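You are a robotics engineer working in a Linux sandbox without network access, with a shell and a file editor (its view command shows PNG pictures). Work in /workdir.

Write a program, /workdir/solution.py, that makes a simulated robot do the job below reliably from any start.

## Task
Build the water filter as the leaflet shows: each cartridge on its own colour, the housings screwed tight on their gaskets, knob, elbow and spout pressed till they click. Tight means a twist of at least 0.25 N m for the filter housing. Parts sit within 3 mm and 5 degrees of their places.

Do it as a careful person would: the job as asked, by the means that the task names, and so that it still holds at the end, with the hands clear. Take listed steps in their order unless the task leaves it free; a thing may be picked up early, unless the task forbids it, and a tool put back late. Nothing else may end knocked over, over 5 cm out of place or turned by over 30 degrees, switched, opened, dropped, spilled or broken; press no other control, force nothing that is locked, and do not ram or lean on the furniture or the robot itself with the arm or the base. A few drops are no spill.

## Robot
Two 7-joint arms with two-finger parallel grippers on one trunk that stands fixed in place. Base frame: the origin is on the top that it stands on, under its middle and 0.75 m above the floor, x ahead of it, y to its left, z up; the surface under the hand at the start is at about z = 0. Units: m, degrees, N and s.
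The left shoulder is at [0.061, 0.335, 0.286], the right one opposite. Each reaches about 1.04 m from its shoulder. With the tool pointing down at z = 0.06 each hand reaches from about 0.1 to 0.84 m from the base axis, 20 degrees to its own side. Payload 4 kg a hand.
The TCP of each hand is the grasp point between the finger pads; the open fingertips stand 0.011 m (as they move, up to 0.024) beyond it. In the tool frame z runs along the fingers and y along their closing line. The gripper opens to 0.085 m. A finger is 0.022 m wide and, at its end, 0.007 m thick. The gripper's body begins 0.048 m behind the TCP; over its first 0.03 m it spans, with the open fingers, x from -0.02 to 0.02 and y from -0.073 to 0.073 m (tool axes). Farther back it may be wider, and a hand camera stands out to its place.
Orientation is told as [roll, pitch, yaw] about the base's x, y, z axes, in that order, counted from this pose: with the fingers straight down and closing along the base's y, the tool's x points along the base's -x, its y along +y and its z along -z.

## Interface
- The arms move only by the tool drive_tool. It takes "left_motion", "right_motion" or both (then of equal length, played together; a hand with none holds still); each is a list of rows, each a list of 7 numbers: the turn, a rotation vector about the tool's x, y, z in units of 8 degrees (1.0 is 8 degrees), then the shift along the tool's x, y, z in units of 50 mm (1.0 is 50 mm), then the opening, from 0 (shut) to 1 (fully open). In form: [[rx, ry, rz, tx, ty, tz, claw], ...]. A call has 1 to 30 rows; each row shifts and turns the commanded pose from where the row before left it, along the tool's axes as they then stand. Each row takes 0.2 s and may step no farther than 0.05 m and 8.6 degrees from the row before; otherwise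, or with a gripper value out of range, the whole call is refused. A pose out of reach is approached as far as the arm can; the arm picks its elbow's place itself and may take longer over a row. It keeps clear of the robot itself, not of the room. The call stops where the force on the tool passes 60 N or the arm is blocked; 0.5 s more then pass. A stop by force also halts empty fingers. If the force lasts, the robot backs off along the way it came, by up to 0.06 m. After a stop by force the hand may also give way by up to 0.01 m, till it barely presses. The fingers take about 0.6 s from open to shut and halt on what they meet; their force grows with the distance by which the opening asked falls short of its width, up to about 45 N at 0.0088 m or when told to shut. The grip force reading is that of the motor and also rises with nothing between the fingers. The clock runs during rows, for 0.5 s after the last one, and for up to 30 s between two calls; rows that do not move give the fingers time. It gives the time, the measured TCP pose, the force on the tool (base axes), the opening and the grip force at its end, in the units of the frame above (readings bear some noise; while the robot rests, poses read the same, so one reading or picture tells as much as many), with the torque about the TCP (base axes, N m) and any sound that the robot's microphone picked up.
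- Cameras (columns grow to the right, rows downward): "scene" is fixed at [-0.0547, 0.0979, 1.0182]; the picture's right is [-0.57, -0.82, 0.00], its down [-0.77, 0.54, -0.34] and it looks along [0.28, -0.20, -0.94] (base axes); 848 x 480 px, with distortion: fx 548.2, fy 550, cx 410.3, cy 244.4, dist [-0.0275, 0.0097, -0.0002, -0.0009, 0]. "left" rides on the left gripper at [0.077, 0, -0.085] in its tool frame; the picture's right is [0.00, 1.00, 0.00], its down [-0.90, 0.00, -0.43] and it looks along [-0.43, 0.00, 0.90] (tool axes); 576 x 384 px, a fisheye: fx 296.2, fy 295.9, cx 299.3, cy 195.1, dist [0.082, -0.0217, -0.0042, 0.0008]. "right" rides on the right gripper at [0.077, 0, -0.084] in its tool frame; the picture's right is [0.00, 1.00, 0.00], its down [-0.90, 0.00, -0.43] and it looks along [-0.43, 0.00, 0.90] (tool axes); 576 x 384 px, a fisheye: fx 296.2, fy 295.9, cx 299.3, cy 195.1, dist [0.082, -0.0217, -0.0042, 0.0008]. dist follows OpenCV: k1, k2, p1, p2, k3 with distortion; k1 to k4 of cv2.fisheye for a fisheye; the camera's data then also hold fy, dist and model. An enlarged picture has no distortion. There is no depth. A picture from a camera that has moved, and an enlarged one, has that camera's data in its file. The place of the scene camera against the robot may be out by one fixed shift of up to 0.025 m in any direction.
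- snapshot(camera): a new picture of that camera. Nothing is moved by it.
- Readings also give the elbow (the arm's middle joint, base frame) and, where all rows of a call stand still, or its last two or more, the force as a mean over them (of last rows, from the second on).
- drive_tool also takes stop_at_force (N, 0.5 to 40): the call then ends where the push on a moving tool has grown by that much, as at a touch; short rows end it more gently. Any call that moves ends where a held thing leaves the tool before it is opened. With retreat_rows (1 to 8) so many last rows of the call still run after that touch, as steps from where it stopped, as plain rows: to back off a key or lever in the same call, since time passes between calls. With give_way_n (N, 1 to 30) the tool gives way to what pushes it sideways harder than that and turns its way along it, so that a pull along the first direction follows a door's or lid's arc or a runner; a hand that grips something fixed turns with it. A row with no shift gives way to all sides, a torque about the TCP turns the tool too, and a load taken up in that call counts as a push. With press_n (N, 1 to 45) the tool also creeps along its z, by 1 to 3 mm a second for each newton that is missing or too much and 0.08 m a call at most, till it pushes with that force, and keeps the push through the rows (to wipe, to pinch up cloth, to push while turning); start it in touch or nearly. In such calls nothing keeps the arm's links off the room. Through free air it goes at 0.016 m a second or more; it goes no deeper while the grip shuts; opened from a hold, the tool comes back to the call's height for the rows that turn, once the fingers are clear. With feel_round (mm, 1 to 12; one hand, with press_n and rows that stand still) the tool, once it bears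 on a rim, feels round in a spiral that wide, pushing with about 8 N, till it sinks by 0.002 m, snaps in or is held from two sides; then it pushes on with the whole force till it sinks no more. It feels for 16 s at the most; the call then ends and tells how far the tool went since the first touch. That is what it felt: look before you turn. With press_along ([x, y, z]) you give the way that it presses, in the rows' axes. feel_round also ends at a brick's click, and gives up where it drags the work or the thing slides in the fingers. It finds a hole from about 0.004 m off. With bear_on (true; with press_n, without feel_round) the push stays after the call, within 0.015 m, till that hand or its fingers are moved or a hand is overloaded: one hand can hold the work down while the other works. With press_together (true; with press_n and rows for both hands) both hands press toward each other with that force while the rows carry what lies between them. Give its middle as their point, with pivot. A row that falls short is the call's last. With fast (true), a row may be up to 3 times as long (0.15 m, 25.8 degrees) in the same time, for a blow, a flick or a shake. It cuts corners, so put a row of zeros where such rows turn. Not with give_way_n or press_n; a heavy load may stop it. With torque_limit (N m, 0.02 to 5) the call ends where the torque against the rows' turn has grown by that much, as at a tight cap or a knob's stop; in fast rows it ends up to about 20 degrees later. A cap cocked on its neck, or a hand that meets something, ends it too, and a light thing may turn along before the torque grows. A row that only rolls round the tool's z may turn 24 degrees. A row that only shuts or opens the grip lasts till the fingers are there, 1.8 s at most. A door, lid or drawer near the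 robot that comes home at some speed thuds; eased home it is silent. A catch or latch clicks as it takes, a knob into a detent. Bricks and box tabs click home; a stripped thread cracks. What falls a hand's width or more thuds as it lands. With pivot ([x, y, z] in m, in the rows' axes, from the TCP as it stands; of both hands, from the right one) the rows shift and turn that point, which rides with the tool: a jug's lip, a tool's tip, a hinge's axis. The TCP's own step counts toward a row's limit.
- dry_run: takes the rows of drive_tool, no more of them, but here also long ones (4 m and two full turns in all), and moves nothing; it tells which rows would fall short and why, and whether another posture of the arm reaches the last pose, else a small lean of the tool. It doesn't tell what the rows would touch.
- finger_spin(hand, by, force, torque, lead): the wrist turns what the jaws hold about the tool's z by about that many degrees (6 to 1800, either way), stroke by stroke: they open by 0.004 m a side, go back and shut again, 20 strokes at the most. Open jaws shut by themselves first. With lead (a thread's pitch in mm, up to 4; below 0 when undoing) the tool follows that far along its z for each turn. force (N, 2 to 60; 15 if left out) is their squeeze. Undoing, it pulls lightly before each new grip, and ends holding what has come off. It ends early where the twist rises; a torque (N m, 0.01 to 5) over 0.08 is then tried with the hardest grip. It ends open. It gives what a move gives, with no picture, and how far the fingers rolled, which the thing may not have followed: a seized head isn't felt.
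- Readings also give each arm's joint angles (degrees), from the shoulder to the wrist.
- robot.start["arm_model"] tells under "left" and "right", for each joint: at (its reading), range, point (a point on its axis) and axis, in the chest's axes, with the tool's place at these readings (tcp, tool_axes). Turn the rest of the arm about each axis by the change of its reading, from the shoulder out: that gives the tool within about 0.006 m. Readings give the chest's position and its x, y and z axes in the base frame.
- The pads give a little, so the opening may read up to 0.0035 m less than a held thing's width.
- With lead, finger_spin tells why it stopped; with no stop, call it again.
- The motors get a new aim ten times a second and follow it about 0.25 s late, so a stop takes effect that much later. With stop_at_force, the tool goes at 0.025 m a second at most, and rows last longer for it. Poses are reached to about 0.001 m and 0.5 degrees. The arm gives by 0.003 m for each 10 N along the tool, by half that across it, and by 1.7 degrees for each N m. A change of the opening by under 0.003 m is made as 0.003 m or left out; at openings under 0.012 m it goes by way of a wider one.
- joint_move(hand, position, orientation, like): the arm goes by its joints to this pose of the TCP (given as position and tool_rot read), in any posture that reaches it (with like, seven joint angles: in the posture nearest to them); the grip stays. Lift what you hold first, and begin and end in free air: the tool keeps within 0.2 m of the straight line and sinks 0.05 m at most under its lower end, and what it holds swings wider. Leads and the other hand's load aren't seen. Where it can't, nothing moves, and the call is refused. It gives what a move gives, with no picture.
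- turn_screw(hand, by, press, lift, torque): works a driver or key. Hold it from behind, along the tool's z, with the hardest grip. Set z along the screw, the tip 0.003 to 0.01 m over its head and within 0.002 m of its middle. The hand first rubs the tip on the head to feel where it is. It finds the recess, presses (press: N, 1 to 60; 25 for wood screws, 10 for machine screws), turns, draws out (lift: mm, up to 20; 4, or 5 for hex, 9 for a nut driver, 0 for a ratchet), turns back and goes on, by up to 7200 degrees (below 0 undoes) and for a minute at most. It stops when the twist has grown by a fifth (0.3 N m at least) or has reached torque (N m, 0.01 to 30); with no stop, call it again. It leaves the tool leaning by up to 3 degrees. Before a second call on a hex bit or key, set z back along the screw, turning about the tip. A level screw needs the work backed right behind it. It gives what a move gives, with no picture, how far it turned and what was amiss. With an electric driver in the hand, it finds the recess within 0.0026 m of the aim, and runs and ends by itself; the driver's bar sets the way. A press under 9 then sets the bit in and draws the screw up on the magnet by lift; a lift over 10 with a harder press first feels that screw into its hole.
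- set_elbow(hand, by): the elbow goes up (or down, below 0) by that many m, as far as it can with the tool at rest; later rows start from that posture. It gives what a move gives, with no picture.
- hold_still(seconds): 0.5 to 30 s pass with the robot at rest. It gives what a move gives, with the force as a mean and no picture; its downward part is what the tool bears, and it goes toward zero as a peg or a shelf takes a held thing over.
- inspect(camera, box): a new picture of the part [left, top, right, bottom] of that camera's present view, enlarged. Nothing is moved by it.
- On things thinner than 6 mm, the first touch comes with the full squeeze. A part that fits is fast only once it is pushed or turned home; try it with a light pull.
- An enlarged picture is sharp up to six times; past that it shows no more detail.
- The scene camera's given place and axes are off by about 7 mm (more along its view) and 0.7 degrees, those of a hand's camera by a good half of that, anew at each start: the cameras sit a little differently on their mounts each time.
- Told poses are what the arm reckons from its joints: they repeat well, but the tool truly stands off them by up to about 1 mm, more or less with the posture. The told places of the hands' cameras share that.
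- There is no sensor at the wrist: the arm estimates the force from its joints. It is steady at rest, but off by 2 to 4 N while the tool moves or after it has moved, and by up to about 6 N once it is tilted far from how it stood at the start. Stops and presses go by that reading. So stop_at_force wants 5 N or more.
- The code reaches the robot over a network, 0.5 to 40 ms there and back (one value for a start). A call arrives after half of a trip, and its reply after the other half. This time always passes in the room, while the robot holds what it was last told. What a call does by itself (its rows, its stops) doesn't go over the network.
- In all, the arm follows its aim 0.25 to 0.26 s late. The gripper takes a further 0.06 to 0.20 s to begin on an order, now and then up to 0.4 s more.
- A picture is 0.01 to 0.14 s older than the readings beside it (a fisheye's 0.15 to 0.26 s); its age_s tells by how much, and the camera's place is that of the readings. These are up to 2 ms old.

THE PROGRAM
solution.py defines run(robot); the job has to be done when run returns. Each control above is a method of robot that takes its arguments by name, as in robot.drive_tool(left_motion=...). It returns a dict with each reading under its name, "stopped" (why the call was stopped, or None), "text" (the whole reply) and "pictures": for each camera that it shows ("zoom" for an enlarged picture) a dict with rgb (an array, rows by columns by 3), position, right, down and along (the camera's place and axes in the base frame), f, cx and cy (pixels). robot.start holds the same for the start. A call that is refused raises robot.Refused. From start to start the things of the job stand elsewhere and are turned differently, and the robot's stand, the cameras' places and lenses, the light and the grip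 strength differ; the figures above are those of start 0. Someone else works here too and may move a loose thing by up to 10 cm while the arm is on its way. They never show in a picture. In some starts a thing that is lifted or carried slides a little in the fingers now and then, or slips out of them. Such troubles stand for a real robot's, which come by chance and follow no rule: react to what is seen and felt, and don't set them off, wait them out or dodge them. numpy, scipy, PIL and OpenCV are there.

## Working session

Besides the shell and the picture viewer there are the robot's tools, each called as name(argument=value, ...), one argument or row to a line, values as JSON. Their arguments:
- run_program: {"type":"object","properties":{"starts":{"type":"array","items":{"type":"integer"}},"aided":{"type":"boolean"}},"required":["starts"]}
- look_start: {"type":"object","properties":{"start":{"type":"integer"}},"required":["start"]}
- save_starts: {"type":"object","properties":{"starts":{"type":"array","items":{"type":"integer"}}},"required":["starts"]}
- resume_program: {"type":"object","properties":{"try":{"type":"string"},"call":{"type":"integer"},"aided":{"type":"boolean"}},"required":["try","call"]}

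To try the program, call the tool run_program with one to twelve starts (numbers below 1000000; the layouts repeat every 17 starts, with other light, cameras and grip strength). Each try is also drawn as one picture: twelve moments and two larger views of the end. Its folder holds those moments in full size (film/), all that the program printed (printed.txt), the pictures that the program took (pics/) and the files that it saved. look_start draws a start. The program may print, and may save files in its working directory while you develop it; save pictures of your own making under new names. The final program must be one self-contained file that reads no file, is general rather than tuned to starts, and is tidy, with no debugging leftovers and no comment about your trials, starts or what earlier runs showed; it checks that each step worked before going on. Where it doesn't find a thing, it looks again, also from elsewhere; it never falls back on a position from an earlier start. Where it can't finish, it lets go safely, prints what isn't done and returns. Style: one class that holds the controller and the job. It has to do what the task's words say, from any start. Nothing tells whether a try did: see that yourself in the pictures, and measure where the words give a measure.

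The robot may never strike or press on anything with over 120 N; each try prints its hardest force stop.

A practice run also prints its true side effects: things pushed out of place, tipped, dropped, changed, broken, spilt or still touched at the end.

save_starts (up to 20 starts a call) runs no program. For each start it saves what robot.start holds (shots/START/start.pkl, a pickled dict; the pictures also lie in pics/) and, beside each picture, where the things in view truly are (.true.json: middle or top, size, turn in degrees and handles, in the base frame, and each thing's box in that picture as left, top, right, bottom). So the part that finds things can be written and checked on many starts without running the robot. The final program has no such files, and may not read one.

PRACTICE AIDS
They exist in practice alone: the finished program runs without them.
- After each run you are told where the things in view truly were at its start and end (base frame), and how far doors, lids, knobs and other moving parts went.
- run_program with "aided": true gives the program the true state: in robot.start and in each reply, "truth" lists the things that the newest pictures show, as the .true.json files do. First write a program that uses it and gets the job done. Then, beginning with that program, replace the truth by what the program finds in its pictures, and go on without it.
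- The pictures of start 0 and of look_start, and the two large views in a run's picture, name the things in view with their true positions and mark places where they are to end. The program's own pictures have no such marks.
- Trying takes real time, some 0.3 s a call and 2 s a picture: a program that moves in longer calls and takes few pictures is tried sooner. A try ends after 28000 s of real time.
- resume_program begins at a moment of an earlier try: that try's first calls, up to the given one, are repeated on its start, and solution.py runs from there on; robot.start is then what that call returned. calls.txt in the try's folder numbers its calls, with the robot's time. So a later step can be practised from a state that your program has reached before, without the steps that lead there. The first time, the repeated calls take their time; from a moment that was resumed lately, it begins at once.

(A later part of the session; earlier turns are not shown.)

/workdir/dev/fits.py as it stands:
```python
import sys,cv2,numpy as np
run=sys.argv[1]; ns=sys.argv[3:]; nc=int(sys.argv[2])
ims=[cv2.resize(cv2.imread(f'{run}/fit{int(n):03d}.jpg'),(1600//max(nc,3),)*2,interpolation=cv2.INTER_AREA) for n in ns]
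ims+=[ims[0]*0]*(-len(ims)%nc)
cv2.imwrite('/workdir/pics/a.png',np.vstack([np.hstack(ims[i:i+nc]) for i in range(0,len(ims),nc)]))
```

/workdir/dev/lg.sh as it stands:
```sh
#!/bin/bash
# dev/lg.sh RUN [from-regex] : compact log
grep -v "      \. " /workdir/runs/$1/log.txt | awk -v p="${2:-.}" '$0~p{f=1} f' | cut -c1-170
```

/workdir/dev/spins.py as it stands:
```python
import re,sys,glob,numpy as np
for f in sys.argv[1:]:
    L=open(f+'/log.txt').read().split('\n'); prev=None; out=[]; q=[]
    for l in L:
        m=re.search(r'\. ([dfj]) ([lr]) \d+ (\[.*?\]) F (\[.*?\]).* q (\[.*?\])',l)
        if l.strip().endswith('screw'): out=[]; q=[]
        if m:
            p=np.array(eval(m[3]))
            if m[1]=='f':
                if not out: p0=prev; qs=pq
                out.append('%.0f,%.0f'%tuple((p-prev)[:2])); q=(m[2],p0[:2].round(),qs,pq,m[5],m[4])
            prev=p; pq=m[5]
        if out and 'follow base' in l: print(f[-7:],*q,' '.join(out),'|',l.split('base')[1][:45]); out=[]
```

```bash
cd /workdir && ls runs | tail -12; dev/lg.sh 031_start59 | head -90; cat dev/debug.py | head -150
```

```text
025_start38
026_start51
026_start52
026_start55
026_start56
026_start59
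026_start63
027_start59
028_start59
029_start59
030_start59
031_start59
1382.5 resumed 1382.5
1382.5 INSTALL spout
1382.5   plan spout right cost 4.7 tilt 36 w 0.009 [ 0.3067 -0.5802  0.0719] lean 2 
1393.8    follow spout #1 0.54 True d (3.4 1.6 0.0|0.1 0.1 1.6)
1401.2    follow spout #2 0.40 True d (0.8 -0.4 0.2|-0.1 0.0 0.0)
1405.3   draw_out
1409.8    follow holder #3 0.47 True d (-1.4 0.3 0.1|0.0 0.1 -0.0)
1409.8   insert
1416.0    load #4 0.41 True d (0.4 -0.3 -0.5|0.1 0.4 -0.1)
1416.0    follow base #5 0.72 True d (0.5 0.1 -0.0|0.0 -0.0 0.1)
1421.4    load #6 0.41 True d (0.1 0.1 -0.1|0.0 0.1 -0.0)
1421.4    follow base #7 0.77 True d (0.3 0.2 0.0|0.0 -0.0 -0.0)
1432.9    press clicked
1438.9    follow base #8 0.74 True d (-0.1 -0.4 -0.0|0.0 -0.0 -0.0)
1438.9    examine #9 0.45 (-0.6 0.5 29.3|0.1 -0.5 -14.4) lean 0.5 True
1438.9   swivel
1454.7    follow spout #10 0.33 True d (-0.0 -3.6 0.0|-0.1 0.0 -2.1)
1463.4    follow spout #11 0.30 True d (-1.2 0.6 0.1|0.0 -0.0 0.1)
1473.3    follow base #12 0.84 True d (0.7 -1.4 0.0|-0.0 -0.0 -0.1)
1473.3    examine #13 0.33 (-0.0 -1.0 33.3|0.5 -0.3 -25.3) lean 0.5 True
1473.3 !! spout: the spout doesn't sit right
1473.3   find_base
1483.7    follow base #14 0.77 True d (0.3 0.4 0.1|0.0 -0.0 0.0)
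1483.7   swivel
1495.6    follow spout #15 0.29 True d (1.0 4.4 -0.1|0.1 -0.1 10.8)
1503.5    follow spout #16 0.28 True d (-0.5 -0.3 -0.3|-0.1 -0.1 -0.7)
1513.8    follow base #17 0.82 True d (-0.6 -0.2 -0.0|-0.0 -0.0 0.0)
1513.8    examine #18 0.28 (-1.3 -5.1 35.4|-2.9 0.6 -14.7) lean 2.9 True
1513.8 !! spout: the spout doesn't sit right
1513.8   find_base
1524.3    follow base #19 0.79 True d (0.2 0.7 0.1|0.0 0.0 -0.0)
1524.3   plan spout left cost 2.1 tilt 24 w 0.009 [ 0.3634 -0.3083  0.1038] lean 2 
1534.7    follow spout #20 0.38 True d (-0.5 1.2 0.1|-0.0 0.0 1.8)
1541.8    follow spout #21 0.25 True d (0.8 -0.2 0.0|-0.0 0.0 0.2)
1546.4   insert
1548.2 !! spout: stopped in row 6 (left hand): the arm was blocked; the commanded pose is now the measured one
1548.2   insert
1555.7    load #22 0.32 True d (-30.1 0.1 11.8|-0.6 -22.5 -0.6)
1555.7    follow base #23 0.00 False d (0.0 0.0 0.0|0.0 0.0 0.0)
1561.5    load #24 0.38 True d (0.2 -0.0 -0.1|-0.0 0.2 -0.1)
1561.5    follow base #25 0.00 False d (0.0 0.0 0.0|0.0 0.0 0.0)
1594.0    press None
1599.8    follow base #26 0.60 True d (7.5 14.1 0.2|-0.0 -0.0 8.1)
1599.8    forget spout [ 0.3704 -0.3058  0.0995]
1599.8 !! spout: the spout doesn't show on its seat
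1599.8   find_base
1611.2    follow base #28 0.67 True d (-0.1 0.4 0.0|-0.0 0.0 0.0)
1623.8   found spout [ 0.3683 -0.3994  0.0116] lean 92 0.44  pic 21
1638.7    locate #29 0.35 True [ 0.3666 -0.4009  0.0049] lean 92 d (-1.7 -1.6 -6.7|-1.5 1.0 2.6)
1643.6    bare spots [[0.45, -0.54, 0.0], [0.17, -0.27, 0.0], [0.24, -0.44, 0.0], [0.23, -0.54, 0.0]]
1643.6 !! spout: there is no way to bring it to its seat
1643.6   find_base
1655.8    follow base #30 0.68 True d (0.2 -0.1 0.0|-0.0 0.0 -0.0)
1676.5    bare spots [[0.44, -0.58, 0.0], [0.23, -0.47, 0.0], [0.46, 0.19, 0.0], [0.41, 0.29, 0.0]]
1676.5 !! spout: there is no way to bring it to its seat
1676.5   find_base
1684.1    follow base #31 0.69 True d (-0.5 0.2 0.0|-0.0 0.0 -0.0)
1705.2    bare spots [[0.45, -0.54, 0.0], [0.24, -0.52, 0.0], [0.46, 0.19, 0.0], [0.41, 0.29, 0.0]]
1705.2 !! spout: there is no way to bring it to its seat
1705.2   find_base
1711.4    follow base #32 0.70 True d (0.6 -0.1 0.0|-0.0 0.0 -0.0)
1721.8    bare spots [[0.45, -0.54, 0.0], [0.24, -0.44, 0.0], [0.18, -0.28, 0.0], [0.23, -0.54, 0.0]]
1721.8 !! spout: there is no way to bring it to its seat
1721.8   find_base
1733.8    follow base #33 0.70 True d (0.1 -0.1 0.0|-0.0 0.0 0.1)
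1744.2    bare spots [[0.44, -0.57, 0.0], [0.17, -0.27, 0.0], [0.24, -0.44, 0.0], [0.23, -0.54, 0.0]]
1744.2 !! spout: there is no way to bring it to its seat
1744.2   find_base
1756.8    follow base #34 0.68 True d (-0.6 0.3 0.0|-0.0 0.0 -0.1)
1777.7    bare spots [[0.45, -0.54, 0.0], [0.17, -0.26, 0.0], [0.24, -0.52, 0.0], [0.46, 0.19, 0.0], [0.41, 0.29, 0.0]]
1777.7 !! spout: there is no way to bring it to its seat
1777.7   find_base
1784.7    follow base #35 0.71 True d (0.3 -0.6 0.0|-0.0 0.0 0.0)
1795.5    bare spots [[0.45, -0.54, 0.0], [0.17, -0.27, 0.0], [0.24, -0.44, 0.0], [0.23, -0.54, 0.0]]
1795.5 !! spout: there is no way to bring it to its seat
1795.5   find_base
1807.8    follow base #36 0.65 True d (-0.2 0.5 0.0|-0.0 0.0 0.0)
1818.2    bare spots [[0.45, -0.54, 0.0], [0.17, -0.27, 0.0], [0.24, -0.44, 0.0], [0.23, -0.54, 0.0]]
1818.2 !! spout: there is no way to bring it to its seat
1818.2   find_base
1830.5    follow base #37 0.67 True d (0.1 -0.4 -0.0|-0.0 0.0 -0.0)
1851.4    bare spots [[0.45, -0.54, 0.0], [0.17, -0.26, 0.0], [0.24, -0.52, 0.0], [0.45, 0.2, 0.0], [0.4, 0.29, 0.0]]
1851.4 !! spout: there is no way to bring it to its seat
1851.4   find_base
1859.5    follow base #38 0.70 True d (-0.0 0.1 -0.0|-0.0 0.0 0.0)
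1880.4    bare spots [[0.45, -0.54, 0.0], [0.24, -0.44, 0.0], [0.23, -0.54, 0.0], [0.46, 0.19, 0.0], [0.41, 0.29, 0.0]]
1880.4 !! spout: there is no way to bring it to its seat
1880.4   find_base
1888.4    follow base #39 0.70 True d (-0.1 0.2 0.0|-0.0 0.0 -0.0)
1910.0    bare spots [[0.45, -0.54, 0.0], [0.24, -0.44, 0.0], [0.23, -0.54, 0.0], [0.46, 0.19, 0.0], [0.41, 0.29, 0.0]]


# ======== development logging ========
import re as _re, base64 as _b64, zlib as _zl, pickle as _pk, traceback as _tb, time as _tm
np.set_printoptions(precision=4, suppress=True, linewidth=250)
_LOG = open('log.txt', 'w'); _S = Record(n=0, last='', name='', job=None, fits=[], pics=0)
def _p(*a): print('%6.1f' % _S.job.state['time_s'], *a, file=_LOG, flush=True)
def _ps(p): return '(%.1f %.1f %.1f|%.1f %.1f %.1f)' % (*p[:3, 3] * 1e3, *Rotation.from_matrix(p[:3, :3]).as_rotvec(degrees=True))
def _draw(view, model, pose, text):
    im = view.rgb[:, :, ::-1].astype(np.uint8).copy(); q = project(view, model, inv(view.camera) @ pose)
    for u in q.at[0][q.seen[0]]: cv2.circle(im, (int(u[0] * 16), int(u[1] * 16)), 16, (0, 255, 255), -1, cv2.LINE_AA, 4)
    _S.n += 1; cv2.putText(im, '%d %s' % (_S.n, text), (5, 22), 0, .7, (255, 255, 255), 2); cv2.imwrite('fit%03d.jpg' % _S.n, im)
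_bf = best_fit
def best_fit(views, model, guesses, pivot=None):
    view = views[-1]; guesses = list(guesses); s, p = out = _bf(views, model, guesses, pivot); name = _S.name; poses = guesses[0][0]
    if p is None: p = poses.reshape(-1, 4, 4)[len(poses.reshape(-1,4,4))//2]
    if len(model) < 9: return out
    _draw(view, model, p, '%s %.2f' % (name, s)); _S.prev = _S.last; _S.last = '#%d %.2f' % (_S.n, s)
    _S.fits.append(dict(n=_S.n, pic=view.pic, name=name, camera=view.camera, tool=view.tool, pose=p, score=s, veil=cv2.imencode('.png', np.uint16(np.minimum(view.veil, 6) * 1e4))[1], model=model.astype(np.float32), prior=poses.reshape(-1,4,4)[len(poses.reshape(-1,4,4))//2]))
    return out
def _wrap(name, before=None, after=None):
    f = getattr(FilterBuilder, name)
    def g(self, *a, **k):
        _S.job = self; c = before(self, *a, **k) if before else None
        r = f(self, *a, **k)
        if after: after(self, r, c, *a, **k)
        return r
    setattr(FilterBuilder, name, g)
def _call(J, r, c, control, **k):
    st = J.state; h = k.get('hand') or ('left' if 'left_motion' in k else 'right' if 'right_motion' in k else None)
    if not h: return
    ex = [l[:260] for l in st['text'].split('\n') if not l.startswith(('left', 'right', 'time_s', 'chest', 'stops so', 'stopped in'))]
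    o = {a: b for a, b in k.items() if a in ('stop_at_force', 'press_n', 'feel_round')}
    _p('      .', control[0], h[0], len(k.get(h + '_motion', [])), (np.array(st[h + '_position']) * 1e3).round(1).tolist(), 'F', st[h + '_contact_force'], 'T', st[h + '_ft_torque'][2], 'w', st[h + '_gripper_width'], 'q', [round(st[h + '_joint angles'][i]) for i in (2, 6)], *o.values(), _re.sub('the force on the tool changed by as much.*', 'touch', (st['stopped'] or '').replace('stopped in ',''))[:200], *ex)
_oc = FilterBuilder.call
def _nc(J, control, **k):
    _S.job = J; rb = J.robot
    class P:
        Refused = rb.Refused
        def __getattr__(s, n):
            def f(**kk):
                J.robot = rb; r = getattr(rb, n)(**kk); J.state.update(r); _call(J, r, None, control, **k); return r
            return f
    J.robot = P()
    try: return _oc(J, control, **k)
    finally: J.robot = rb
FilterBuilder.call = _nc
def _look(J, r, c, *a, **k): _S.pics += 1; r.pic = _S.pics
_wrap('look', after=_look)
def _nm(t): _S.name = t.kind.name; return t
_wrap('follow', lambda J, t, *a: _nm(t).pose, lambda J, r, c, t, *a: _p('   follow', t.kind.name, _S.last, r, 'd', _ps(frame(middle(t.kind, t.pose) - middle(t.kind, c), t.pose[:3, :3] @ c[:3, :3].T))))
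_wrap('follow_load', lambda J, v: _nm(J.load).grip, lambda J, r, c, v: _p('   load', _S.last, r, 'd', _ps(frame(J.load.grip[:3, 3] - c[:3, 3], J.load.grip[:3, :3] @ c[:3, :3].T))))
_wrap('examine', lambda J, t, *a: _nm(t), after=lambda J, r, c, t, h, seat, *a: _p('   examine', _S.last, _ps(J.offset(t, seat)), 'lean %.1f' % lean(J.offset(t, seat)), t.fast))
_wrap('settle', after=lambda J, r, c, h, g, w=.0007: w < .001 and _p('      . settled', _ps(inv(g) @ J.tool(h))))
_wrap('note', after=lambda J, t, c, k, p, v: _p('  found', k.name, middle(k, p), 'lean %d' % lean(p), '%.2f' % likeness([J.veiled(v, t)], k, p), t.colour if k is CARTRIDGE else '', 'pic', v.pic))
_wrap('locate', lambda J, t, v: _nm(t).pose, lambda J, r, c, t, v: _p('   locate', _S.last, any(t is o for o in J.things), middle(t.kind, t.pose), 'lean %.0f' % lean(t.pose), 'd', _ps(frame(middle(t.kind, t.pose) - middle(t.kind, c), t.pose[:3, :3] @ c[:3, :3].T))))
_wrap('forget', lambda J, t: _p('   forget', t.kind.name, middle(t.kind, t.pose)))
_wrap('bare_spots', after=lambda J, r, c: _p('   bare spots', np.round(r, 2).tolist()))
_wrap('calibrate', lambda J, h: J.mounts[h], lambda J, r, c, h: _p('calibrated', h, _ps(inv(c) @ J.mounts[h]), 'base', _ps(J.base.pose), np.round(np.float64(J.neck_colours), 2).tolist()))
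_wrap('choose', after=lambda J, r, *a: _p('  plan', r.thing.kind.name, r.hand, 'cost %.1f tilt %d w %.3f' % (r.cost, 180 - lean(r.thing.pose @ r.grasp), r.width), middle(r.thing.kind, r.thing.pose), 'lean %d' % lean(r.thing.pose), '' if r.stop is None else 'via ' + _ps(r.stop)))
_wrap('install', lambda J, k, s: _p('INSTALL', k.name))
for _n in ('draw_out', 'insert', 'screw', 'push_home', 'swivel', 'strip_down', 'find_base', 'set_down'): _wrap(_n, lambda J, *a, _n=_n, **k: _p('  ' + _n))
_wrap('press', after=lambda J, r, *a: _p('   press', r))
_print = print
def print(*a, **k):
    _print(*a, **k)
    if 'file' not in k: _p('!!', *a)
_KINDS = {k.name: k for k in (*PARTS, HOLDER)}
class _Pick(_pk.Pickler):
    def persistent_id(s, o): return next((n for n, k in [*_KINDS.items(), *enumerate([*NECKS, INLET, STEM, OUTLET])] if k is o), None) if isinstance(o, (Record, np.ndarray)) else None
    def reducer_override(s, o): return NotImplemented
class _Unp(_pk.Unpickler):
    def persistent_load(s, n): return _KINDS[n] if isinstance(n, str) else [*NECKS, INLET, STEM, OUTLET][n]
def _dump(J, *a):
    import io
    d = {k: v for k, v in vars(J).items() if k not in ('robot', 'troubles', 'install', 'attempt', 'prepare')}
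    d['state'] = {k: v for k, v in J.state.items() if k != 'pictures'}; d['lenses'] = {h: {**l, 'rgb': np.zeros(l['rgb'].shape[:2], bool)} for h, l in J.lenses.items()}
    con = [(t, t.kind) for t in J.things if t is J.base]
    for t, k in con: t.kind = Record(**{**vars(k), 'contrasts': len(k.contrasts)})
    b = io.BytesIO(); _Pick(b).dump(d)
    for t, k in con: t.kind = k
    _S.states[J.state['time_s']] = _zl.compress(b.getvalue())
_S.states = {}; _wrap('attempt', _dump)
def _drop(J):
    t = J.load; _S.drop = None; _p('** DROP', t.kind.name, middle(t.kind, t.pose)); J.set_fingers(t.hand, t.width + max(t.kind.room, .012))
    J.forget(t); J.release(); raise RuntimeError('dropped')
def _picked(J, r, c, plan):
    t = plan.thing; _S.drop = None
    if SKEW and not t.kind.round: t.grip = t.grip @ turn(Z, SKEW)
    if not getattr(t, 'dropped', 0) and _S.dropped.count(len(J.steps)) < 1 and _S.rng.random() < DROP.get(t.kind.name, 0):
        _S.drop = _S.rng.choice(['mid', 'mid', 'mid', 'mid', 'hover', 'low']); _S.dropped.append(len(J.steps))
_S.drop = None; _S.dropped = []; _wrap('pick', after=_picked)
_sw = FilterBuilder.swing
def _swing(J, hand, a, b):
    if _S.drop == 'mid' and J.load and J.load.hand == hand:
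        _S.drop = None; _sw(J, hand, a, a + (b - a) * _S.rng.uniform(.03, 1)); _drop(J)
    _sw(J, hand, a, b)
FilterBuilder.swing = _swing
_wrap('lower', lambda J, *a: J.load and _S.drop == 'hover' and _drop(J), lambda J, *a: J.load and _S.drop == 'low' and _drop(J))
def run(robot):
    if STATE:
        import io
        J = _S.job = FilterBuilder.__new__(FilterBuilder); vars(J).update(_Unp(io.BytesIO(_zl.decompress(_b64.b64decode(STATE)))).load())
        J.robot, J.troubles = robot, (RuntimeError, robot.Refused); J.prepare = lambda h: None; J.base.kind.contrasts = BASE.contrasts[:J.base.kind.contrasts]
        _p('resumed', robot.start.get('time_s')); J.steps = J.steps[:NSTEPS]; n0 = len(J.steps)
        if TROUBLED: J.attempt = lambda k, s, t: FilterBuilder.attempt(J, k, s, t + (len(J.steps) == n0))
    else: J = _S.job = FilterBuilder(robot)
    _S.rng = np.random.default_rng(int(abs(sum(J.state['left_joint angles']) + 7 * sum(J.state['right_position'])) * 1e4) + SEED)
    inst = J.install
    def install(k, s):
        if ONLY and k.name not in ONLY: return
        try: inst(k, s)
        except RuntimeError as e:
            if not DROP: raise
            print('FAILED', e); J.withdraw()
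            for q in PARTS: q.count -= J.missing(q)
    J.install = install
    try: J.build()
    except Exception: _p(_tb.format_exc()); _print('crashed')
    _p('END cpu %d' % _tm.process_time())
    _pk.dump(_S.fits, open('fits.pkl', 'wb')); _pk.dump(_S.states, open('states.pkl', 'wb'))
```

```bash
cd /workdir && python3 dev/fits.py runs/031_start59 3 9 10 11 13 15 18 && sed -n '/swivel/,/examine #13/p' runs/031_start59/log.txt | head -40 | cut -c1-190
```

```text
1438.9   swivel
1441.3       . d r 1 [333.8, -337.4, 240.2] F [2.0, 0.5, -2.4] T 0.26 w 0.0236 q [4, -45] 
1444.8       . j r 0 [-0.4, -629.3, 379.9] F [2.9, -0.2, -0.5] T 0.03 w 0.0236 q [22, 1] 
1448.5       . j l 0 [340.8, 213.8, 302.3] F [-0.8, -0.6, 0.6] T -0.09 w 0.0852 q [-14, 60] 
1452.2       . j l 0 [332.1, -297.0, 210.4] F [-0.2, 0.3, 1.0] T -0.01 w 0.0852 q [-2, 116] 
1453.7       . d l 3 [332.2, -297.0, 210.6] F [-0.3, 0.1, 1.0] T -0.02 w 0.0228 q [-2, 116] 
1454.7    follow spout #10 0.33 True d (-0.0 -3.6 0.0|-0.1 0.0 -2.1)
1456.0       . d l 1 [332.9, -298.4, 211.6] F [-0.9, -0.5, 1.4] T -0.01 w 0.0228 q [-3, 118] 
1456.8       . d l 1 [331.6, -299.0, 210.1] F [-0.8, -0.9, 1.9] T 0.0 w 0.0228 q [-3, 118] 
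1457.5       . d l 1 [332.7, -298.3, 211.1] F [-1.1, -1.2, 1.9] T -0.03 w 0.0228 q [-3, 118] 
1457.5       . settled (-0.1 0.6 -0.2|0.1 -0.1 0.1)
1460.2       . d l 11 [333.1, -299.0, 161.2] F [-1.3, -1.6, 3.2] T -0.01 w 0.0228 q [-3, 116] 8 
1462.3       . d l 8 [342.4, -302.1, 127.3] F [-0.6, -1.5, 2.3] T 0.04 w 0.0228 q [-3, 116] 8 
1463.4    follow spout #11 0.30 True d (-1.2 0.6 0.1|0.0 -0.0 0.1)
1464.7       . d l 1 [341.3, -302.0, 127.9] F [-0.4, -2.0, 1.8] T 0.09 w 0.0228 q [-3, 116] 
1464.7       . settled (0.2 -0.3 -0.2|0.0 -0.1 0.2)
1466.2       . d l 3 [341.4, -301.7, 128.0] F [-0.4, -0.9, 2.1] T 0.05 w 0.0088 q [-3, 115] 
1467.7       . d l 3 [341.0, -302.2, 128.1] F [-0.9, -2.3, 1.7] T -0.05 w 0.0088 q [1, 102] 
1469.1       . d l 3 [341.2, -302.7, 127.3] F [-1.5, -0.8, 1.0] T 0.05 w 0.0236 q [1, 101] 
1470.6       . d l 5 [329.8, -301.8, 160.5] F [-0.2, -1.8, 0.0] T 0.01 w 0.0236 q [2, 102] 
1472.3       . d l 6 [330.5, -301.8, 225.6] F [-0.2, -0.8, 0.5] T -0.19 w 0.0236 q [2, 105] 
1473.3    follow base #12 0.84 True d (0.7 -1.4 0.0|-0.0 -0.0 -0.1)
1473.3    examine #13 0.33 (-0.0 -1.0 33.3|0.5 -0.3 -25.3) lean 0.5 True
1483.7   swivel
1489.1       . j l 0 [320.8, -240.9, 280.5] F [-0.7, -0.2, 1.0] T -0.02 w 0.0852 q [-2, 65] 
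1493.1       . j l 0 [332.9, -297.7, 214.5] F [-0.9, -1.0, 0.7] T -0.07 w 0.0852 q [-2, 130] 
1494.6       . d l 3 [333.0, -297.7, 214.6] F [-0.8, -1.1, 0.6] T -0.06 w 0.0228 q [-2, 130] 
1495.6    follow spout #15 0.29 True d (1.0 4.4 -0.1|0.1 -0.1 10.8)
1497.3       . d l 2 [331.9, -299.4, 215.8] F [-0.4, -0.3, 0.9] T 0.0 w 0.0228 q [1, 120] 
1498.0       . d l 1 [332.4, -299.3, 214.6] F [-0.3, -0.3, 1.5] T -0.01 w 0.0228 q [0, 120] 
1498.0       . settled (-0.2 -0.0 0.4|0.1 -0.1 0.2)
1500.5       . d l 10 [332.6, -298.6, 164.2] F [-1.1, -0.9, 3.1] T 0.0 w 0.0228 q [0, 118] 8 
1502.5       . d l 7 [340.5, -302.1, 131.4] F [-0.3, -1.0, 2.6] T 0.0 w 0.0228 q [0, 118] 8 
1503.5    follow spout #16 0.28 True d (-0.5 -0.3 -0.3|-0.1 -0.1 -0.7)
1504.8       . d l 1 [341.0, -302.0, 131.4] F [-1.0, -1.0, 1.3] T 0.02 w 0.0228 q [0, 119] 
1504.8       . settled (-0.4 -0.3 -0.2|0.2 -0.2 0.2)
1506.3       . d l 3 [341.2, -301.6, 130.9] F [-0.8, -1.0, 1.3] T 0.03 w 0.0088 q [0, 119] 
1507.8       . d l 3 [340.9, -302.3, 130.9] F [-1.3, -1.6, 1.2] T -0.14 w 0.0088 q [4, 105] 
1509.2       . d l 3 [341.1, -301.7, 130.7] F [-1.3, -0.8, 1.2] T -0.03 w 0.0236 q [4, 105] 
1511.0       . d l 6 [331.7, -300.8, 164.7] F [-0.1, -0.8, -0.8] T -0.11 w 0.0236 q [5, 106] 
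```

View /workdir/pics/a.png

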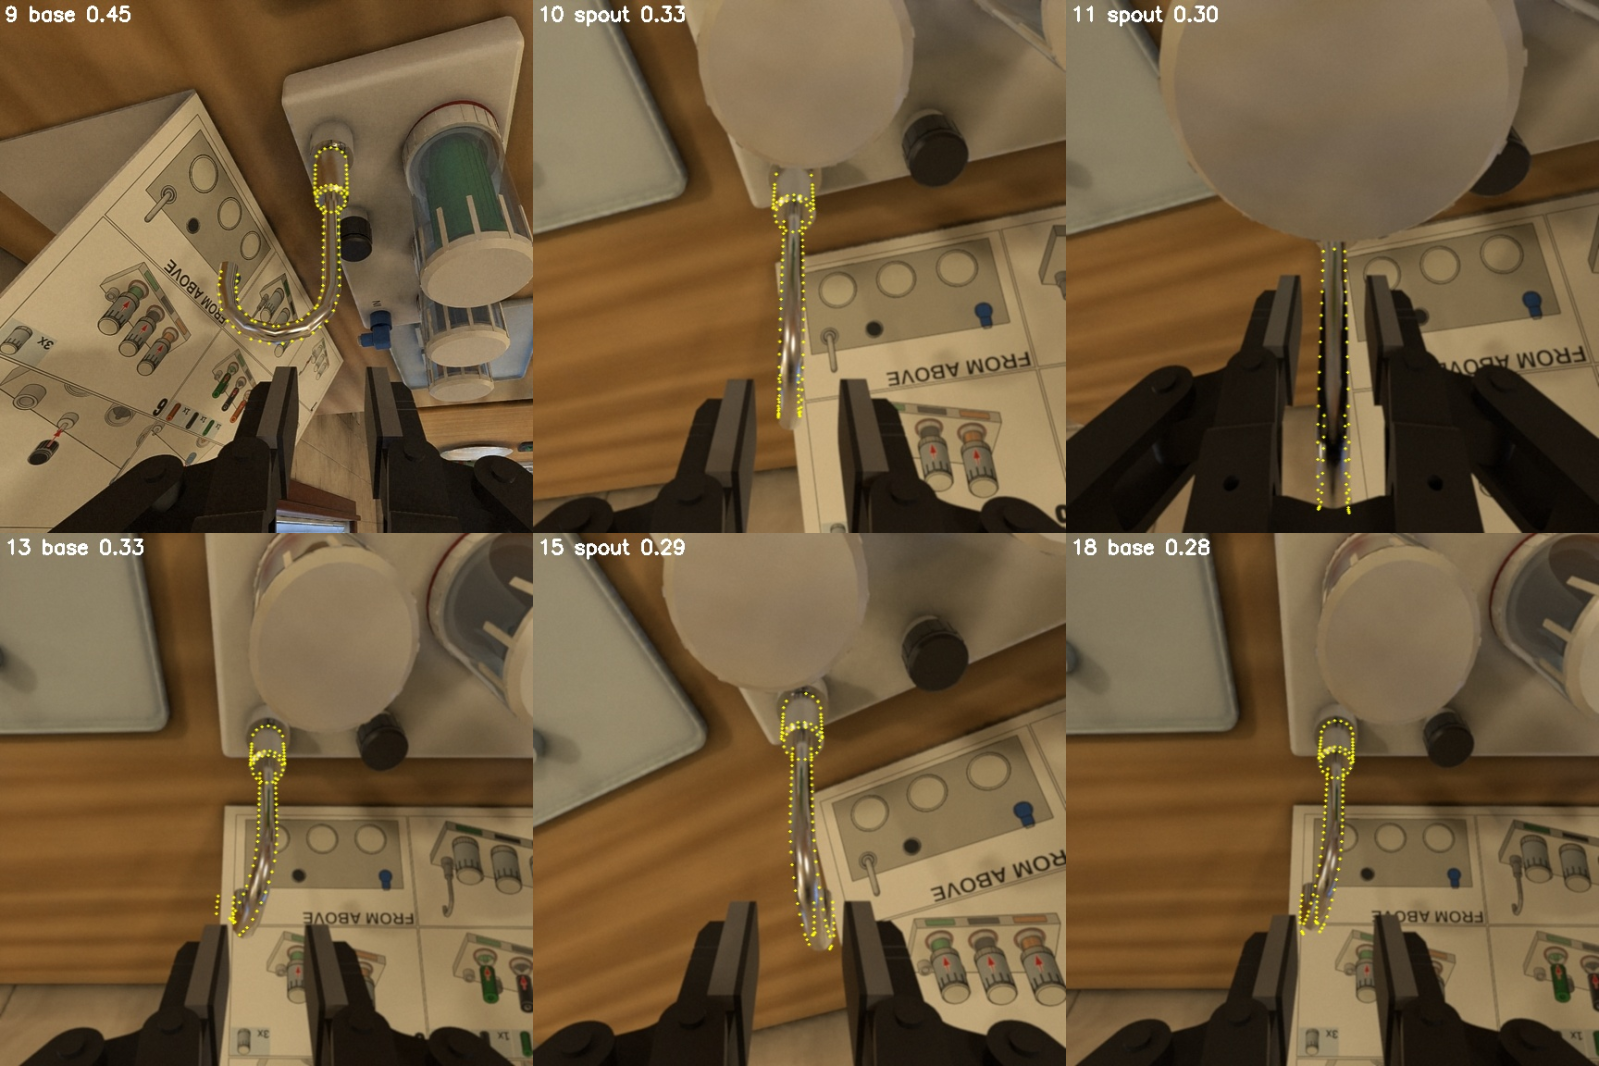

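```bash
cd /workdir && cat dev/ed.py && python3 dev/spins.py runs/02[3-6]* runs/029* runs/030* 2>&1 | tail -30; grep -c push_home runs/0[12]*/log.txt | grep -v ":0"
```

```text
import re,sys
def sub(path,*pairs):
    s=open(path).read()
    for a,b in zip(pairs[::2],pairs[1::2]):
        assert s.count(a)==1,(s.count(a),a)
        s=s.replace(a,b)
    open(path,'w').write(s)
def swap(path,name,new):
    s=open(path).read(); m=re.search(r'^( *)def %s\(.*?(?=^\1def |^ *# ------|^def |^[A-Z]|\Z)'%name,s,re.S|re.M); assert m,name
    tail=re.search(r'\n+\Z',m.group(0)).group(0)
    open(path,'w').write(s[:m.start()]+(new.strip('\n')+tail if new else '')+s[m.end():])
start36 r [ 278. -101.] [-4, 92] [-42, 70] [-40, 63] [0.8, 0.7, 2.4] -2,0 -4,1 -2,0 -3,-1 -1,-0 -1,-1 -3,-0 -10,3 -10,-2 -3,-3 |  #90 0.49 True d (-1.3 0.3 -0.0|-0.0 0.0 0.9)
start36 l [ 246. -273.] [-1, -34] [-3, -35] [-5, -29] [-0.1, 1.8, -0.9] 3,-1 3,-1 5,1 3,0 3,-0 3,-1 4,0 4,-1 4,-0 -1,0 |  #105 0.71 True d (-1.3 0.5 0.0|-0.0 0.0 0.5)
start37 r [ 351. -162.] [0, 34] [-19, 23] [-17, 17] [-0.6, 0.1, -0.2] 0,1 1,-0 0,0 -0,-0 -0,0 0,-0 -0,0 0,-0 -0,1 0,0 |  #79 0.70 True d (-0.5 -0.9 0.1|-0.0 0.0 0.5)
start37 l [ 279. -110.] [-1, -79] [4, -76] [2, -68] [0.1, -0.9, -0.3] 1,0 -0,-0 1,1 2,1 2,1 2,3 1,0 3,2 2,2 -0,1 |  #91 0.80 True d (0.4 1.3 -0.0|0.0 0.0 -0.2)
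start37 r [ 421. -213.] [0, 5] [-7, 1] [-5, -4] [-0.7, -1.6, -1.3] 1,1 1,0 0,-0 0,-1 -0,0 -0,0 1,0 -0,-2 2,1 0,-1 |  #106 0.60 True d (0.4 -1.9 -0.0|-0.0 -0.0 0.
start38 r [ 359. -221.] [-2, 79] [-26, 65] [-26, 63] [-2.0, -0.6, -1.1] -1,1 -3,2 -2,2 -1,2 -2,2 -2,1 -2,2 -2,2 -1,2 -2,-1 |  #89 0.70 True d (-0.5 -0.1 -0.1|-0.0 0.0 0.2
start38 r [ 300. -288.] [0, 101] [-22, 91] [-21, 83] [-1.6, -0.5, 0.4] -1,1 -1,2 -2,2 -2,2 -1,2 -0,1 -1,2 -2,1 -3,2 0,0 |  #101 0.81 True d (0.2 -1.1 -0.0|-0.0 0.0 0.1
start38 r [ 416. -154.] [-2, 82] [-30, 64] [-29, 60] [0.3, 0.1, 0.3] -2,1 -3,1 -3,2 -2,2 -1,1 -2,1 -2,2 -2,2 -2,2 -1,0 |  #116 0.61 True d (-0.9 0.7 -0.3|0.0 -0.0 0.9
start41 r [ 356. -156.] [-2, 88] [-33, 69] [-32, 65] [-0.2, 1.5, -1.1] -1,2 -4,1 -1,1 -2,1 -3,1 -1,1 -3,2 -1,1 -2,1 -1,-0 |  #79 0.62 True d (-0.9 -0.2 -0.1|0.0 -0.0 -0.
start41 r [359. -66.] [-1, 107] [-41, 81] [-39, 75] [1.6, 0.4, 0.6] -3,-0 -3,-0 -1,0 -1,-0 -2,0 -3,-1 -3,-0 -3,1 -7,0 -1,-1 |  #91 0.64 True d (-0.2 0.6 0.1|0.0 0.0 0.6)
start41 r [ 353. -242.] [-1, 132] [-40, 109] [-38, 103] [0.6, 1.1, -1.8] -1,-0 -0,0 -3,-1 -1,-1 -2,-0 -1,-1 -0,0 -6,3 -11,-2 -2,-4 |  #108 0.49 True d (-4.2 -1.3 -0.2|-0.0 0.0 -0
start42 r [ 281. -192.] [1, 86] [-32, 71] [-30, 62] [-0.5, 0.7, -0.3] -2,1 -4,1 -2,1 -2,1 -4,1 -1,0 -2,1 -3,0 -2,1 -1,-0 |  #75 0.50 True d (-2.3 0.0 -0.3|0.0 -0.0 0.1)
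start42 r [ 283. -105.] [-3, 101] [-43, 76] [-41, 70] [0.0, -0.3, 0.3] -2,0 -2,1 -2,1 -2,1 -2,1 -2,1 -1,1 -1,2 -4,1 -1,-1 |  #90 0.59 True d (-3.9 3.4 0.6|-0.0 0.0 1.0)
start51 l [ 339. -111.] [1, -61] [2, -60] [1, -56] [0.7, -1.6, -1.7] 2,1 1,0 2,1 0,0 -0,-0 2,0 2,1 2,1 2,1 0,-1 |  #80 0.66 True d (0.2 0.0 -0.1|0.0 -0.0 -0.1)
start51 r [ 254. -133.] [-1, 29] [-25, 19] [-21, 4] [-0.1, -0.8, -0.2] 1,2 -0,1 2,-1 1,1 0,2 0,2 1,1 1,2 1,-0 0,0 |  #92 0.85 True d (0.5 -0.7 0.0|0.0 -0.0 0.0)
start51 l [425. -91.] [2, -112] [17, -104] [15, -98] [0.7, -0.9, 1.3] -0,2 -1,2 -1,3 -1,2 0,3 -0,3 -1,2 -1,4 0,4 -0,1 |  #106 0.70 True d (0.7 0.7 -0.1|0.0 -0.0 0.6)
start52 r [ 287. -182.] [-1, 58] [-26, 45] [-24, 38] [0.0, -1.2, 1.1] -0,1 2,-1 0,1 1,-0 0,-0 0,1 1,0 0,2 1,-0 0,-1 |  #76 0.62 True d (0.7 0.7 0.1|-0.0 -0.0 -0.0)
start52 r [ 370. -151.] [1, 50] [-23, 36] [-19, 25] [0.1, 0.7, 0.2] 0,1 1,0 0,0 0,-2 1,0 0,0 0,0 0,-0 1,-0 1,-0 |  #90 0.59 True d (0.5 0.4 0.0|0.0 -0.0 0.2)
start52 r [ 204. -212.] [-1, 43] [-51, 33] [-49, 26] [0.3, -0.4, -0.3] -1,2 -1,1 1,-0 2,0 -0,-1 -1,1 1,-0 -1,0 1,-1 1,0 |  #107 0.62 True d (0.4 -0.5 0.1|-0.0 -0.0 -0.
start55 r [ 359. -220.] [-1, 79] [-27, 64] [-25, 57] [-0.5, 0.6, -1.1] -2,2 -1,2 -1,1 -2,1 -2,2 -2,2 -2,2 -3,2 -1,1 -2,-0 |  #76 0.72 True d (-1.3 0.5 -0.1|0.0 -0.0 0.2)
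start55 r [ 299. -287.] [-1, 100] [-22, 92] [-21, 88] [2.1, 0.3, -1.7] -1,2 -1,2 -0,2 -0,2 -0,1 0,1 -1,2 1,1 0,2 -0,-0 |  #93 0.80 True d (-0.4 -0.9 0.0|-0.0 0.0 -0.1
start55 r [ 415. -154.] [-2, 82] [-30, 65] [-28, 58] [0.5, 0.8, -1.5] -2,2 -3,2 -2,2 -1,1 -3,1 -2,2 -3,2 -3,3 -4,2 -1,-0 |  #108 0.71 True d (-1.1 1.9 -0.0|0.0 -0.0 -0.
start56 r [ 368. -151.] [-1, 64] [-27, 48] [-24, 41] [-0.5, 0.0, 0.0] -1,2 -1,2 -0,1 0,2 -1,3 -1,2 -0,2 1,1 0,2 2,1 |  #78 0.72 True d (0.6 -0.0 -0.1|0.0 -0.0 0.5)
start56 r [ 289. -188.] [-1, 54] [-25, 42] [-24, 37] [-0.4, 0.6, -0.9] -0,1 0,-0 0,-0 -0,1 -1,1 -1,2 -2,3 -0,1 1,-0 -1,0 |  #90 0.86 True d (-0.1 -0.2 -0.0|0.0 0.0 0.1)
start56 r [ 448. -114.] [-2, 55] [-23, 42] [-23, 42] [-1.0, 0.5, 0.0] -1,2 -0,2 0,1 -0,2 0,2 -0,2 -0,3 0,1 -1,2 1,-0 |  #105 0.73 True d (0.2 -0.4 0.0|0.0 -0.0 0.2)
start59 r [ 281. -191.] [-3, 84] [-32, 72] [-30, 67] [1.2, -0.6, 0.3] -1,1 -1,2 -2,1 -3,1 -0,1 -2,2 -2,1 -1,0 -1,1 -1,-1 |  #80 0.59 True d (-0.6 0.2 0.0|0.1 -0.0 0.3)
start59 r [ 284. -103.] [-2, 101] [-43, 76] [-38, 61] [2.1, -0.4, -0.4] -2,-0 -1,-0 -2,-1 -2,-1 -1,-1 1,0 -0,-1 -4,0 -8,-2 -6,-5 |  #95 0.00 False d (0.0 0.0 0.0|0.0 0.0 0.0)
start63 r [ 361. -232.] [-1, 61] [-21, 49] [-14, 26] [-1.5, 0.8, -1.8] -0,2 -1,3 0,2 -1,4 0,2 -1,2 -1,3 -1,2 -1,2 -1,0 |  #79 0.43 True d (0.0 -0.8 -0.0|-0.0 -0.0 -0.
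start63 r [ 272. -243.] [1, 48] [-18, 41] [-15, 26] [0.0, 0.9, -3.2] -0,1 -1,2 0,1 -0,0 -0,-1 0,0 0,-0 1,-0 -0,-1 -1,0 |  #91 0.83 True d (0.2 -0.4 0.0|-0.0 -0.0 -0.4
start63 r [ 446. -220.] [-2, 61] [-21, 49] [-19, 43] [-1.8, 0.4, -0.6] -0,1 0,0 0,-0 0,0 0,-0 -0,-1 -1,2 -0,1 -1,1 0,1 |  #103 0.51 True d (-0.5 -0.1 -0.0|0.0 0.0 -0.
runs/018_start4/log.txt:8
runs/023_start37/log.txt:1
runs/026_start51/log.txt:1
```

```bash
cd /workdir && ls runs/026_start51 | grep -v '^fit' ; for r in 023_start37 026_start51; do dev/lg.sh $r | grep -B12 -A10 push_home | head -40; echo; done; for r in runs/02[3-6]*; do echo $r $(dev/lg.sh $(basename $r) | awk '/INSTALL/{k=$3} /examine/&&(k=="elbow"||k=="spout"){print k,$4,$5,$6,$7,$8,$9}'); done
```

```text
calls.txt
film
film.png
log.txt
pics
printed.txt
solution.py
states.pkl
 175.1 INSTALL knob
 175.1   plan knob right cost 0.9 tilt 6 w 0.026 [ 0.3545 -0.3648  0.0133] lean 0 
 184.4    follow knob #9 0.67 True d (-1.6 0.0 0.4|-0.0 0.0 -0.0)
 189.5    follow knob #10 0.55 True d (-0.2 0.2 0.1|-0.1 -0.0 0.0)
 192.9   insert
 197.3    load #11 0.61 True d (-0.2 -0.0 -0.0|0.1 -0.1 -0.0)
 197.3    follow base #12 0.61 True d (-0.5 0.7 -0.2|0.0 0.0 -0.1)
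 202.3    load #13 0.60 True d (0.1 0.0 0.1|0.1 0.0 -0.0)
 202.3    follow base #14 0.61 True d (-0.5 -0.1 -0.1|-0.0 -0.0 -0.0)
 221.9    press False
 225.8    follow base #15 0.59 True d (0.1 0.2 -0.1|0.0 -0.0 0.1)
 225.8    examine #16 0.77 (-0.2 -0.3 42.4|-0.5 0.3 0.0) lean 0.6 False
 225.8   push_home
 231.3    follow base #17 0.65 True d (0.1 -0.2 -0.0|-0.0 0.0 0.0)
 231.3    examine #18 0.72 (-0.1 -0.2 42.4|-0.1 0.0 0.0) lean 0.1 False
 246.5    press True
 250.1    follow base #19 0.65 True d (0.1 0.1 -0.1|0.0 -0.0 -0.0)
 250.1    examine #20 0.72 (-0.0 -0.2 41.7|-0.1 -0.2 -0.0) lean 0.2 True
 250.1 INSTALL gasket
 250.1   plan gasket right cost 0.6 tilt 0 w 0.006 [0.3468 0.071  0.012 ] lean 0 
 256.8    follow gasket #21 0.63 True d (-1.3 -0.5 0.7|-0.3 -0.2 0.0)
 260.0    follow gasket #22 0.63 True d (0.1 0.0 0.1|0.3 -0.5 0.0)
 264.3   insert

 126.8    follow elbow #1 0.62 True d (0.2 1.7 -0.0|0.1 -0.1 1.6)
 131.7    follow elbow #2 0.55 True d (-0.5 0.2 -0.0|-0.1 0.0 -1.5)
 134.4   draw_out
 138.4    follow holder #3 0.27 True d (-1.1 0.6 -0.2|0.0 0.0 -0.0)
 138.4   insert
 151.5    load #4 0.57 True d (-5.9 -0.1 7.3|-0.1 -3.7 0.0)
 151.5    follow base #5 0.70 True d (0.3 0.1 -0.2|-0.0 0.0 0.0)
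 156.6    load #6 0.54 True d (0.3 0.0 -0.1|-0.1 0.5 -0.0)
 156.6    follow base #7 0.72 True d (-0.1 0.2 -0.1|-0.0 -0.0 0.1)
 178.8    press False
 182.2    follow base #8 0.65 True d (-0.1 -0.1 -0.2|-0.0 -0.0 -0.1)
 182.2    examine #9 0.68 (0.3 0.5 29.4|1.0 -0.2 0.3) lean 1.0 False
 182.2   push_home
 189.1    follow base #10 0.77 True d (-0.2 0.1 -0.1|-0.0 0.0 0.0)
 189.1    examine #11 0.69 (-0.2 -0.1 29.3|0.1 0.6 -0.1) lean 0.6 False
 202.7    press True
 206.3    follow base #12 0.80 True d (0.1 0.1 -0.1|-0.0 0.0 0.1)
 206.3    examine #13 0.72 (0.2 0.3 28.7|0.9 -0.3 -0.1) lean 1.0 True
 206.3 INSTALL knob
 206.3   plan knob right cost 0.7 tilt 5 w 0.026 [ 0.3547 -0.265   0.0141] lean 0 
 221.9    follow knob #14 0.74 True d (-1.3 0.2 0.1|-0.1 -0.0 0.0)
 225.7    follow knob #15 0.76 True d (-0.1 0.3 0.1|0.1 0.0 -0.0)
 231.6   insert

runs/023_start34 elbow 0.65 (-0.2 0.5 28.8|1.2 0.3 0.5)
runs/023_start35 elbow 0.62 (0.1 0.6 28.5|1.6 -0.1 -1.1)
runs/023_start36 elbow 0.72 (-0.1 0.7 29.1|0.9 0.2 0.8) spout 0.28 (-0.2 -0.2 29.7|-0.1 0.0 0.1)
runs/023_start37 elbow 0.58 (-0.2 0.3 29.1|-0.1 0.2 -0.2) spout 0.29 (-0.6 0.1 29.4|0.1 0.4 -0.3)
runs/023_start38 elbow 0.71 (0.1 0.3 29.0|0.6 0.0 -0.5)
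runs/023_start41 elbow 0.67 (0.1 -0.2 29.1|-1.2 -0.4 -0.6)
runs/023_start42 elbow 0.56 (0.1 -1.0 29.8|-1.8 -0.2 -1.1)
runs/023_start46
runs/024_start38
runs/025_start38
runs/026_start51 elbow 0.68 (0.3 0.5 29.4|1.0 -0.2 0.3) elbow 0.69 (-0.2 -0.1 29.3|0.1 0.6 -0.1) elbow 0.72 (0.2 0.3 28.7|0.9 -0.3 -0.1) spout 0.41 (0.3 -0.4 31.6|-0.1 -0.2 -0.2)
runs/026_start52 elbow 0.65 (0.2 0.9 28.4|2.3 -0.1 0.3) spout 0.38 (0.4 -0.1 31.2|-0.1 -0.3 -1.2)
runs/026_start55 elbow 0.67 (0.4 -0.1 29.0|-0.1 -1.3 -0.0) spout 0.39 (-0.4 0.2 29.9|0.2 0.4 -0.9)
runs/026_start56 elbow 0.58 (0.0 -0.2 29.0|-0.1 -0.2 0.3) spout 0.48 (-0.7 0.0 29.4|-0.4 0.4 -1.3)
runs/026_start59 elbow 0.67 (-0.1 0.2 29.0|0.0 0.0 -0.5)
runs/026_start63 elbow 0.71 (-0.3 0.4 29.0|0.9 0.1 -0.7) spout 0.43 (-0.1 -0.0 30.4|-0.0 0.2 0.3)
```

```bash
cd /workdir && awk '$1>156 && $1<204' runs/026_start51/log.txt | cut -c1-175 | grep -v follow | head -50
```

```text
 156.6    load #6 0.54 True d (0.3 0.0 -0.1|-0.1 0.5 -0.0)
 158.6       . d l 1 [219.1, -79.8, 105.4] F [1.0, 0.8, 0.8] T 0.22 w 0.0181 q [-2, 3] 
 158.6       . settled (0.1 -0.2 0.4|-0.1 -0.1 -0.1)
 162.5       . d l 24 [219.0, -80.0, 93.8] F [0.4, 0.8, 2.1] T 0.25 w 0.0181 q [-2, 3] 7 row 17 (left hand): touch
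 172.8       . d l 2 [218.3, -74.4, 79.4] F [0.5, -0.9, 1.9] T -0.03 w 0.0181 q [-3, 4] 10 4 row 2 (left hand): it sank and bears again, or is held from two sides; the command
 173.7       . d l 2 [218.3, -74.5, 79.3] F [0.4, -0.1, 5.4] T -0.02 w 0.0181 q [-3, 4] 
 174.6       . d l 2 [218.3, -74.8, 79.1] F [-0.1, 1.1, 9.9] T -0.03 w 0.0181 q [-3, 4] 
 175.5       . d l 2 [218.3, -74.9, 79.0] F [-0.5, 2.1, 14.1] T -0.03 w 0.0181 q [-3, 3] 
 176.4       . d l 2 [218.0, -74.8, 78.8] F [-0.8, 2.7, 16.4] T -0.03 w 0.0181 q [-3, 3] 
 177.3       . d l 2 [218.0, -74.9, 78.7] F [-0.9, 3.6, 20.6] T -0.03 w 0.0181 q [-3, 3] 
 178.1       . d l 1 [218.0, -74.7, 79.0] F [-0.2, 1.5, 10.3] T -0.03 w 0.0181 q [-3, 3] 
 178.8       . d l 1 [217.9, -74.5, 79.2] F [0.3, 0.2, 4.1] T -0.03 w 0.0181 q [-3, 3] 
 178.8    press False
 180.1       . d l 3 [218.0, -74.6, 78.2] F [0.3, -1.6, 0.3] T 0.03 w 0.0315 q [-3, 3] 
 181.2       . d l 3 [217.8, -74.3, 108.4] F [-1.0, 0.5, 0.0] T -0.09 w 0.0315 q [-3, 4] 
 182.2    examine #9 0.68 (0.3 0.5 29.4|1.0 -0.2 0.3) lean 1.0 False
 182.2   push_home
 183.7       . d l 2 [217.8, -74.0, 140.2] F [-2.1, -2.2, -1.4] T -0.13 w 0.0315 q [-4, 4] 
 185.7       . j l 0 [216.5, -69.3, 139.9] F [-2.8, -3.1, -0.7] T 0.0 w 0.0315 q [-2, 6] 
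 186.6       . d l 2 [217.2, -70.6, 111.1] F [-2.0, 0.7, 1.3] T 0.16 w 0.0315 q [-2, 5] 
 188.1       . d l 3 [217.1, -70.6, 111.1] F [-1.9, 0.8, 1.3] T 0.12 w 0.0 q [-2, 5] 
 189.1    examine #11 0.69 (-0.2 -0.1 29.3|0.1 0.6 -0.1) lean 0.6 False
 190.4       . d l 1 [216.4, -69.4, 99.3] F [-1.2, 0.8, 0.8] T 0.01 w 0.0 q [-3, 7] 
 190.4       . settled (-0.0 0.4 -0.3|-0.0 0.2 0.2)
 193.2       . d l 12 [216.4, -69.0, 92.9] F [-0.6, 0.7, 2.4] T 0.11 w 0.0 q [-3, 7] 7 row 12 (left hand): touch
 194.1       . d l 2 [216.5, -69.2, 92.8] F [-0.8, 1.4, 6.1] T 0.09 w 0.0 q [-3, 7] 
 195.0       . d l 2 [216.6, -69.3, 92.8] F [-1.1, 2.1, 8.4] T 0.09 w 0.0 q [-3, 7] 
 195.9       . d l 2 [216.6, -69.4, 92.7] F [-1.5, 3.2, 12.6] T 0.1 w 0.0 q [-3, 7] 
 196.8       . d l 2 [216.6, -69.5, 92.7] F [-2.1, 4.5, 17.0] T 0.1 w 0.0 q [-3, 7] 
 197.7       . d l 2 [216.6, -69.5, 92.6] F [-2.5, 5.7, 21.4] T 0.09 w 0.0 q [-3, 7] 
 198.6       . d l 2 [216.6, -69.5, 92.6] F [-2.6, 6.3, 23.5] T 0.1 w 0.0 q [-3, 7] 
 199.5       . d l 2 [216.6, -69.7, 92.5] F [-2.9, 7.4, 27.7] T 0.1 w 0.0 q [-3, 7] 
 200.4       . d l 2 [216.7, -69.7, 92.4] F [-3.2, 8.5, 31.9] T 0.1 w 0.0 q [-3, 7] 
 201.3       . d l 2 [216.5, -69.2, 91.6] F [-3.6, 9.7, 34.8] T 0.04 w 0.0 q [-3, 7]  heard: snap
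 202.0       . d l 1 [216.1, -68.9, 91.7] F [-1.8, 3.8, 13.2] T 0.03 w 0.0 q [-3, 7] 
 202.7       . d l 1 [216.1, -69.0, 91.8] F [-1.5, 2.2, 4.8] T 0.04 w 0.0 q [-3, 7] 
 202.7    press True
 203.8       . d l 3 [216.7, -69.1, 120.7] F [-0.8, 0.4, -0.2] T -0.07 w 0.0 q [-4, 7] 
```

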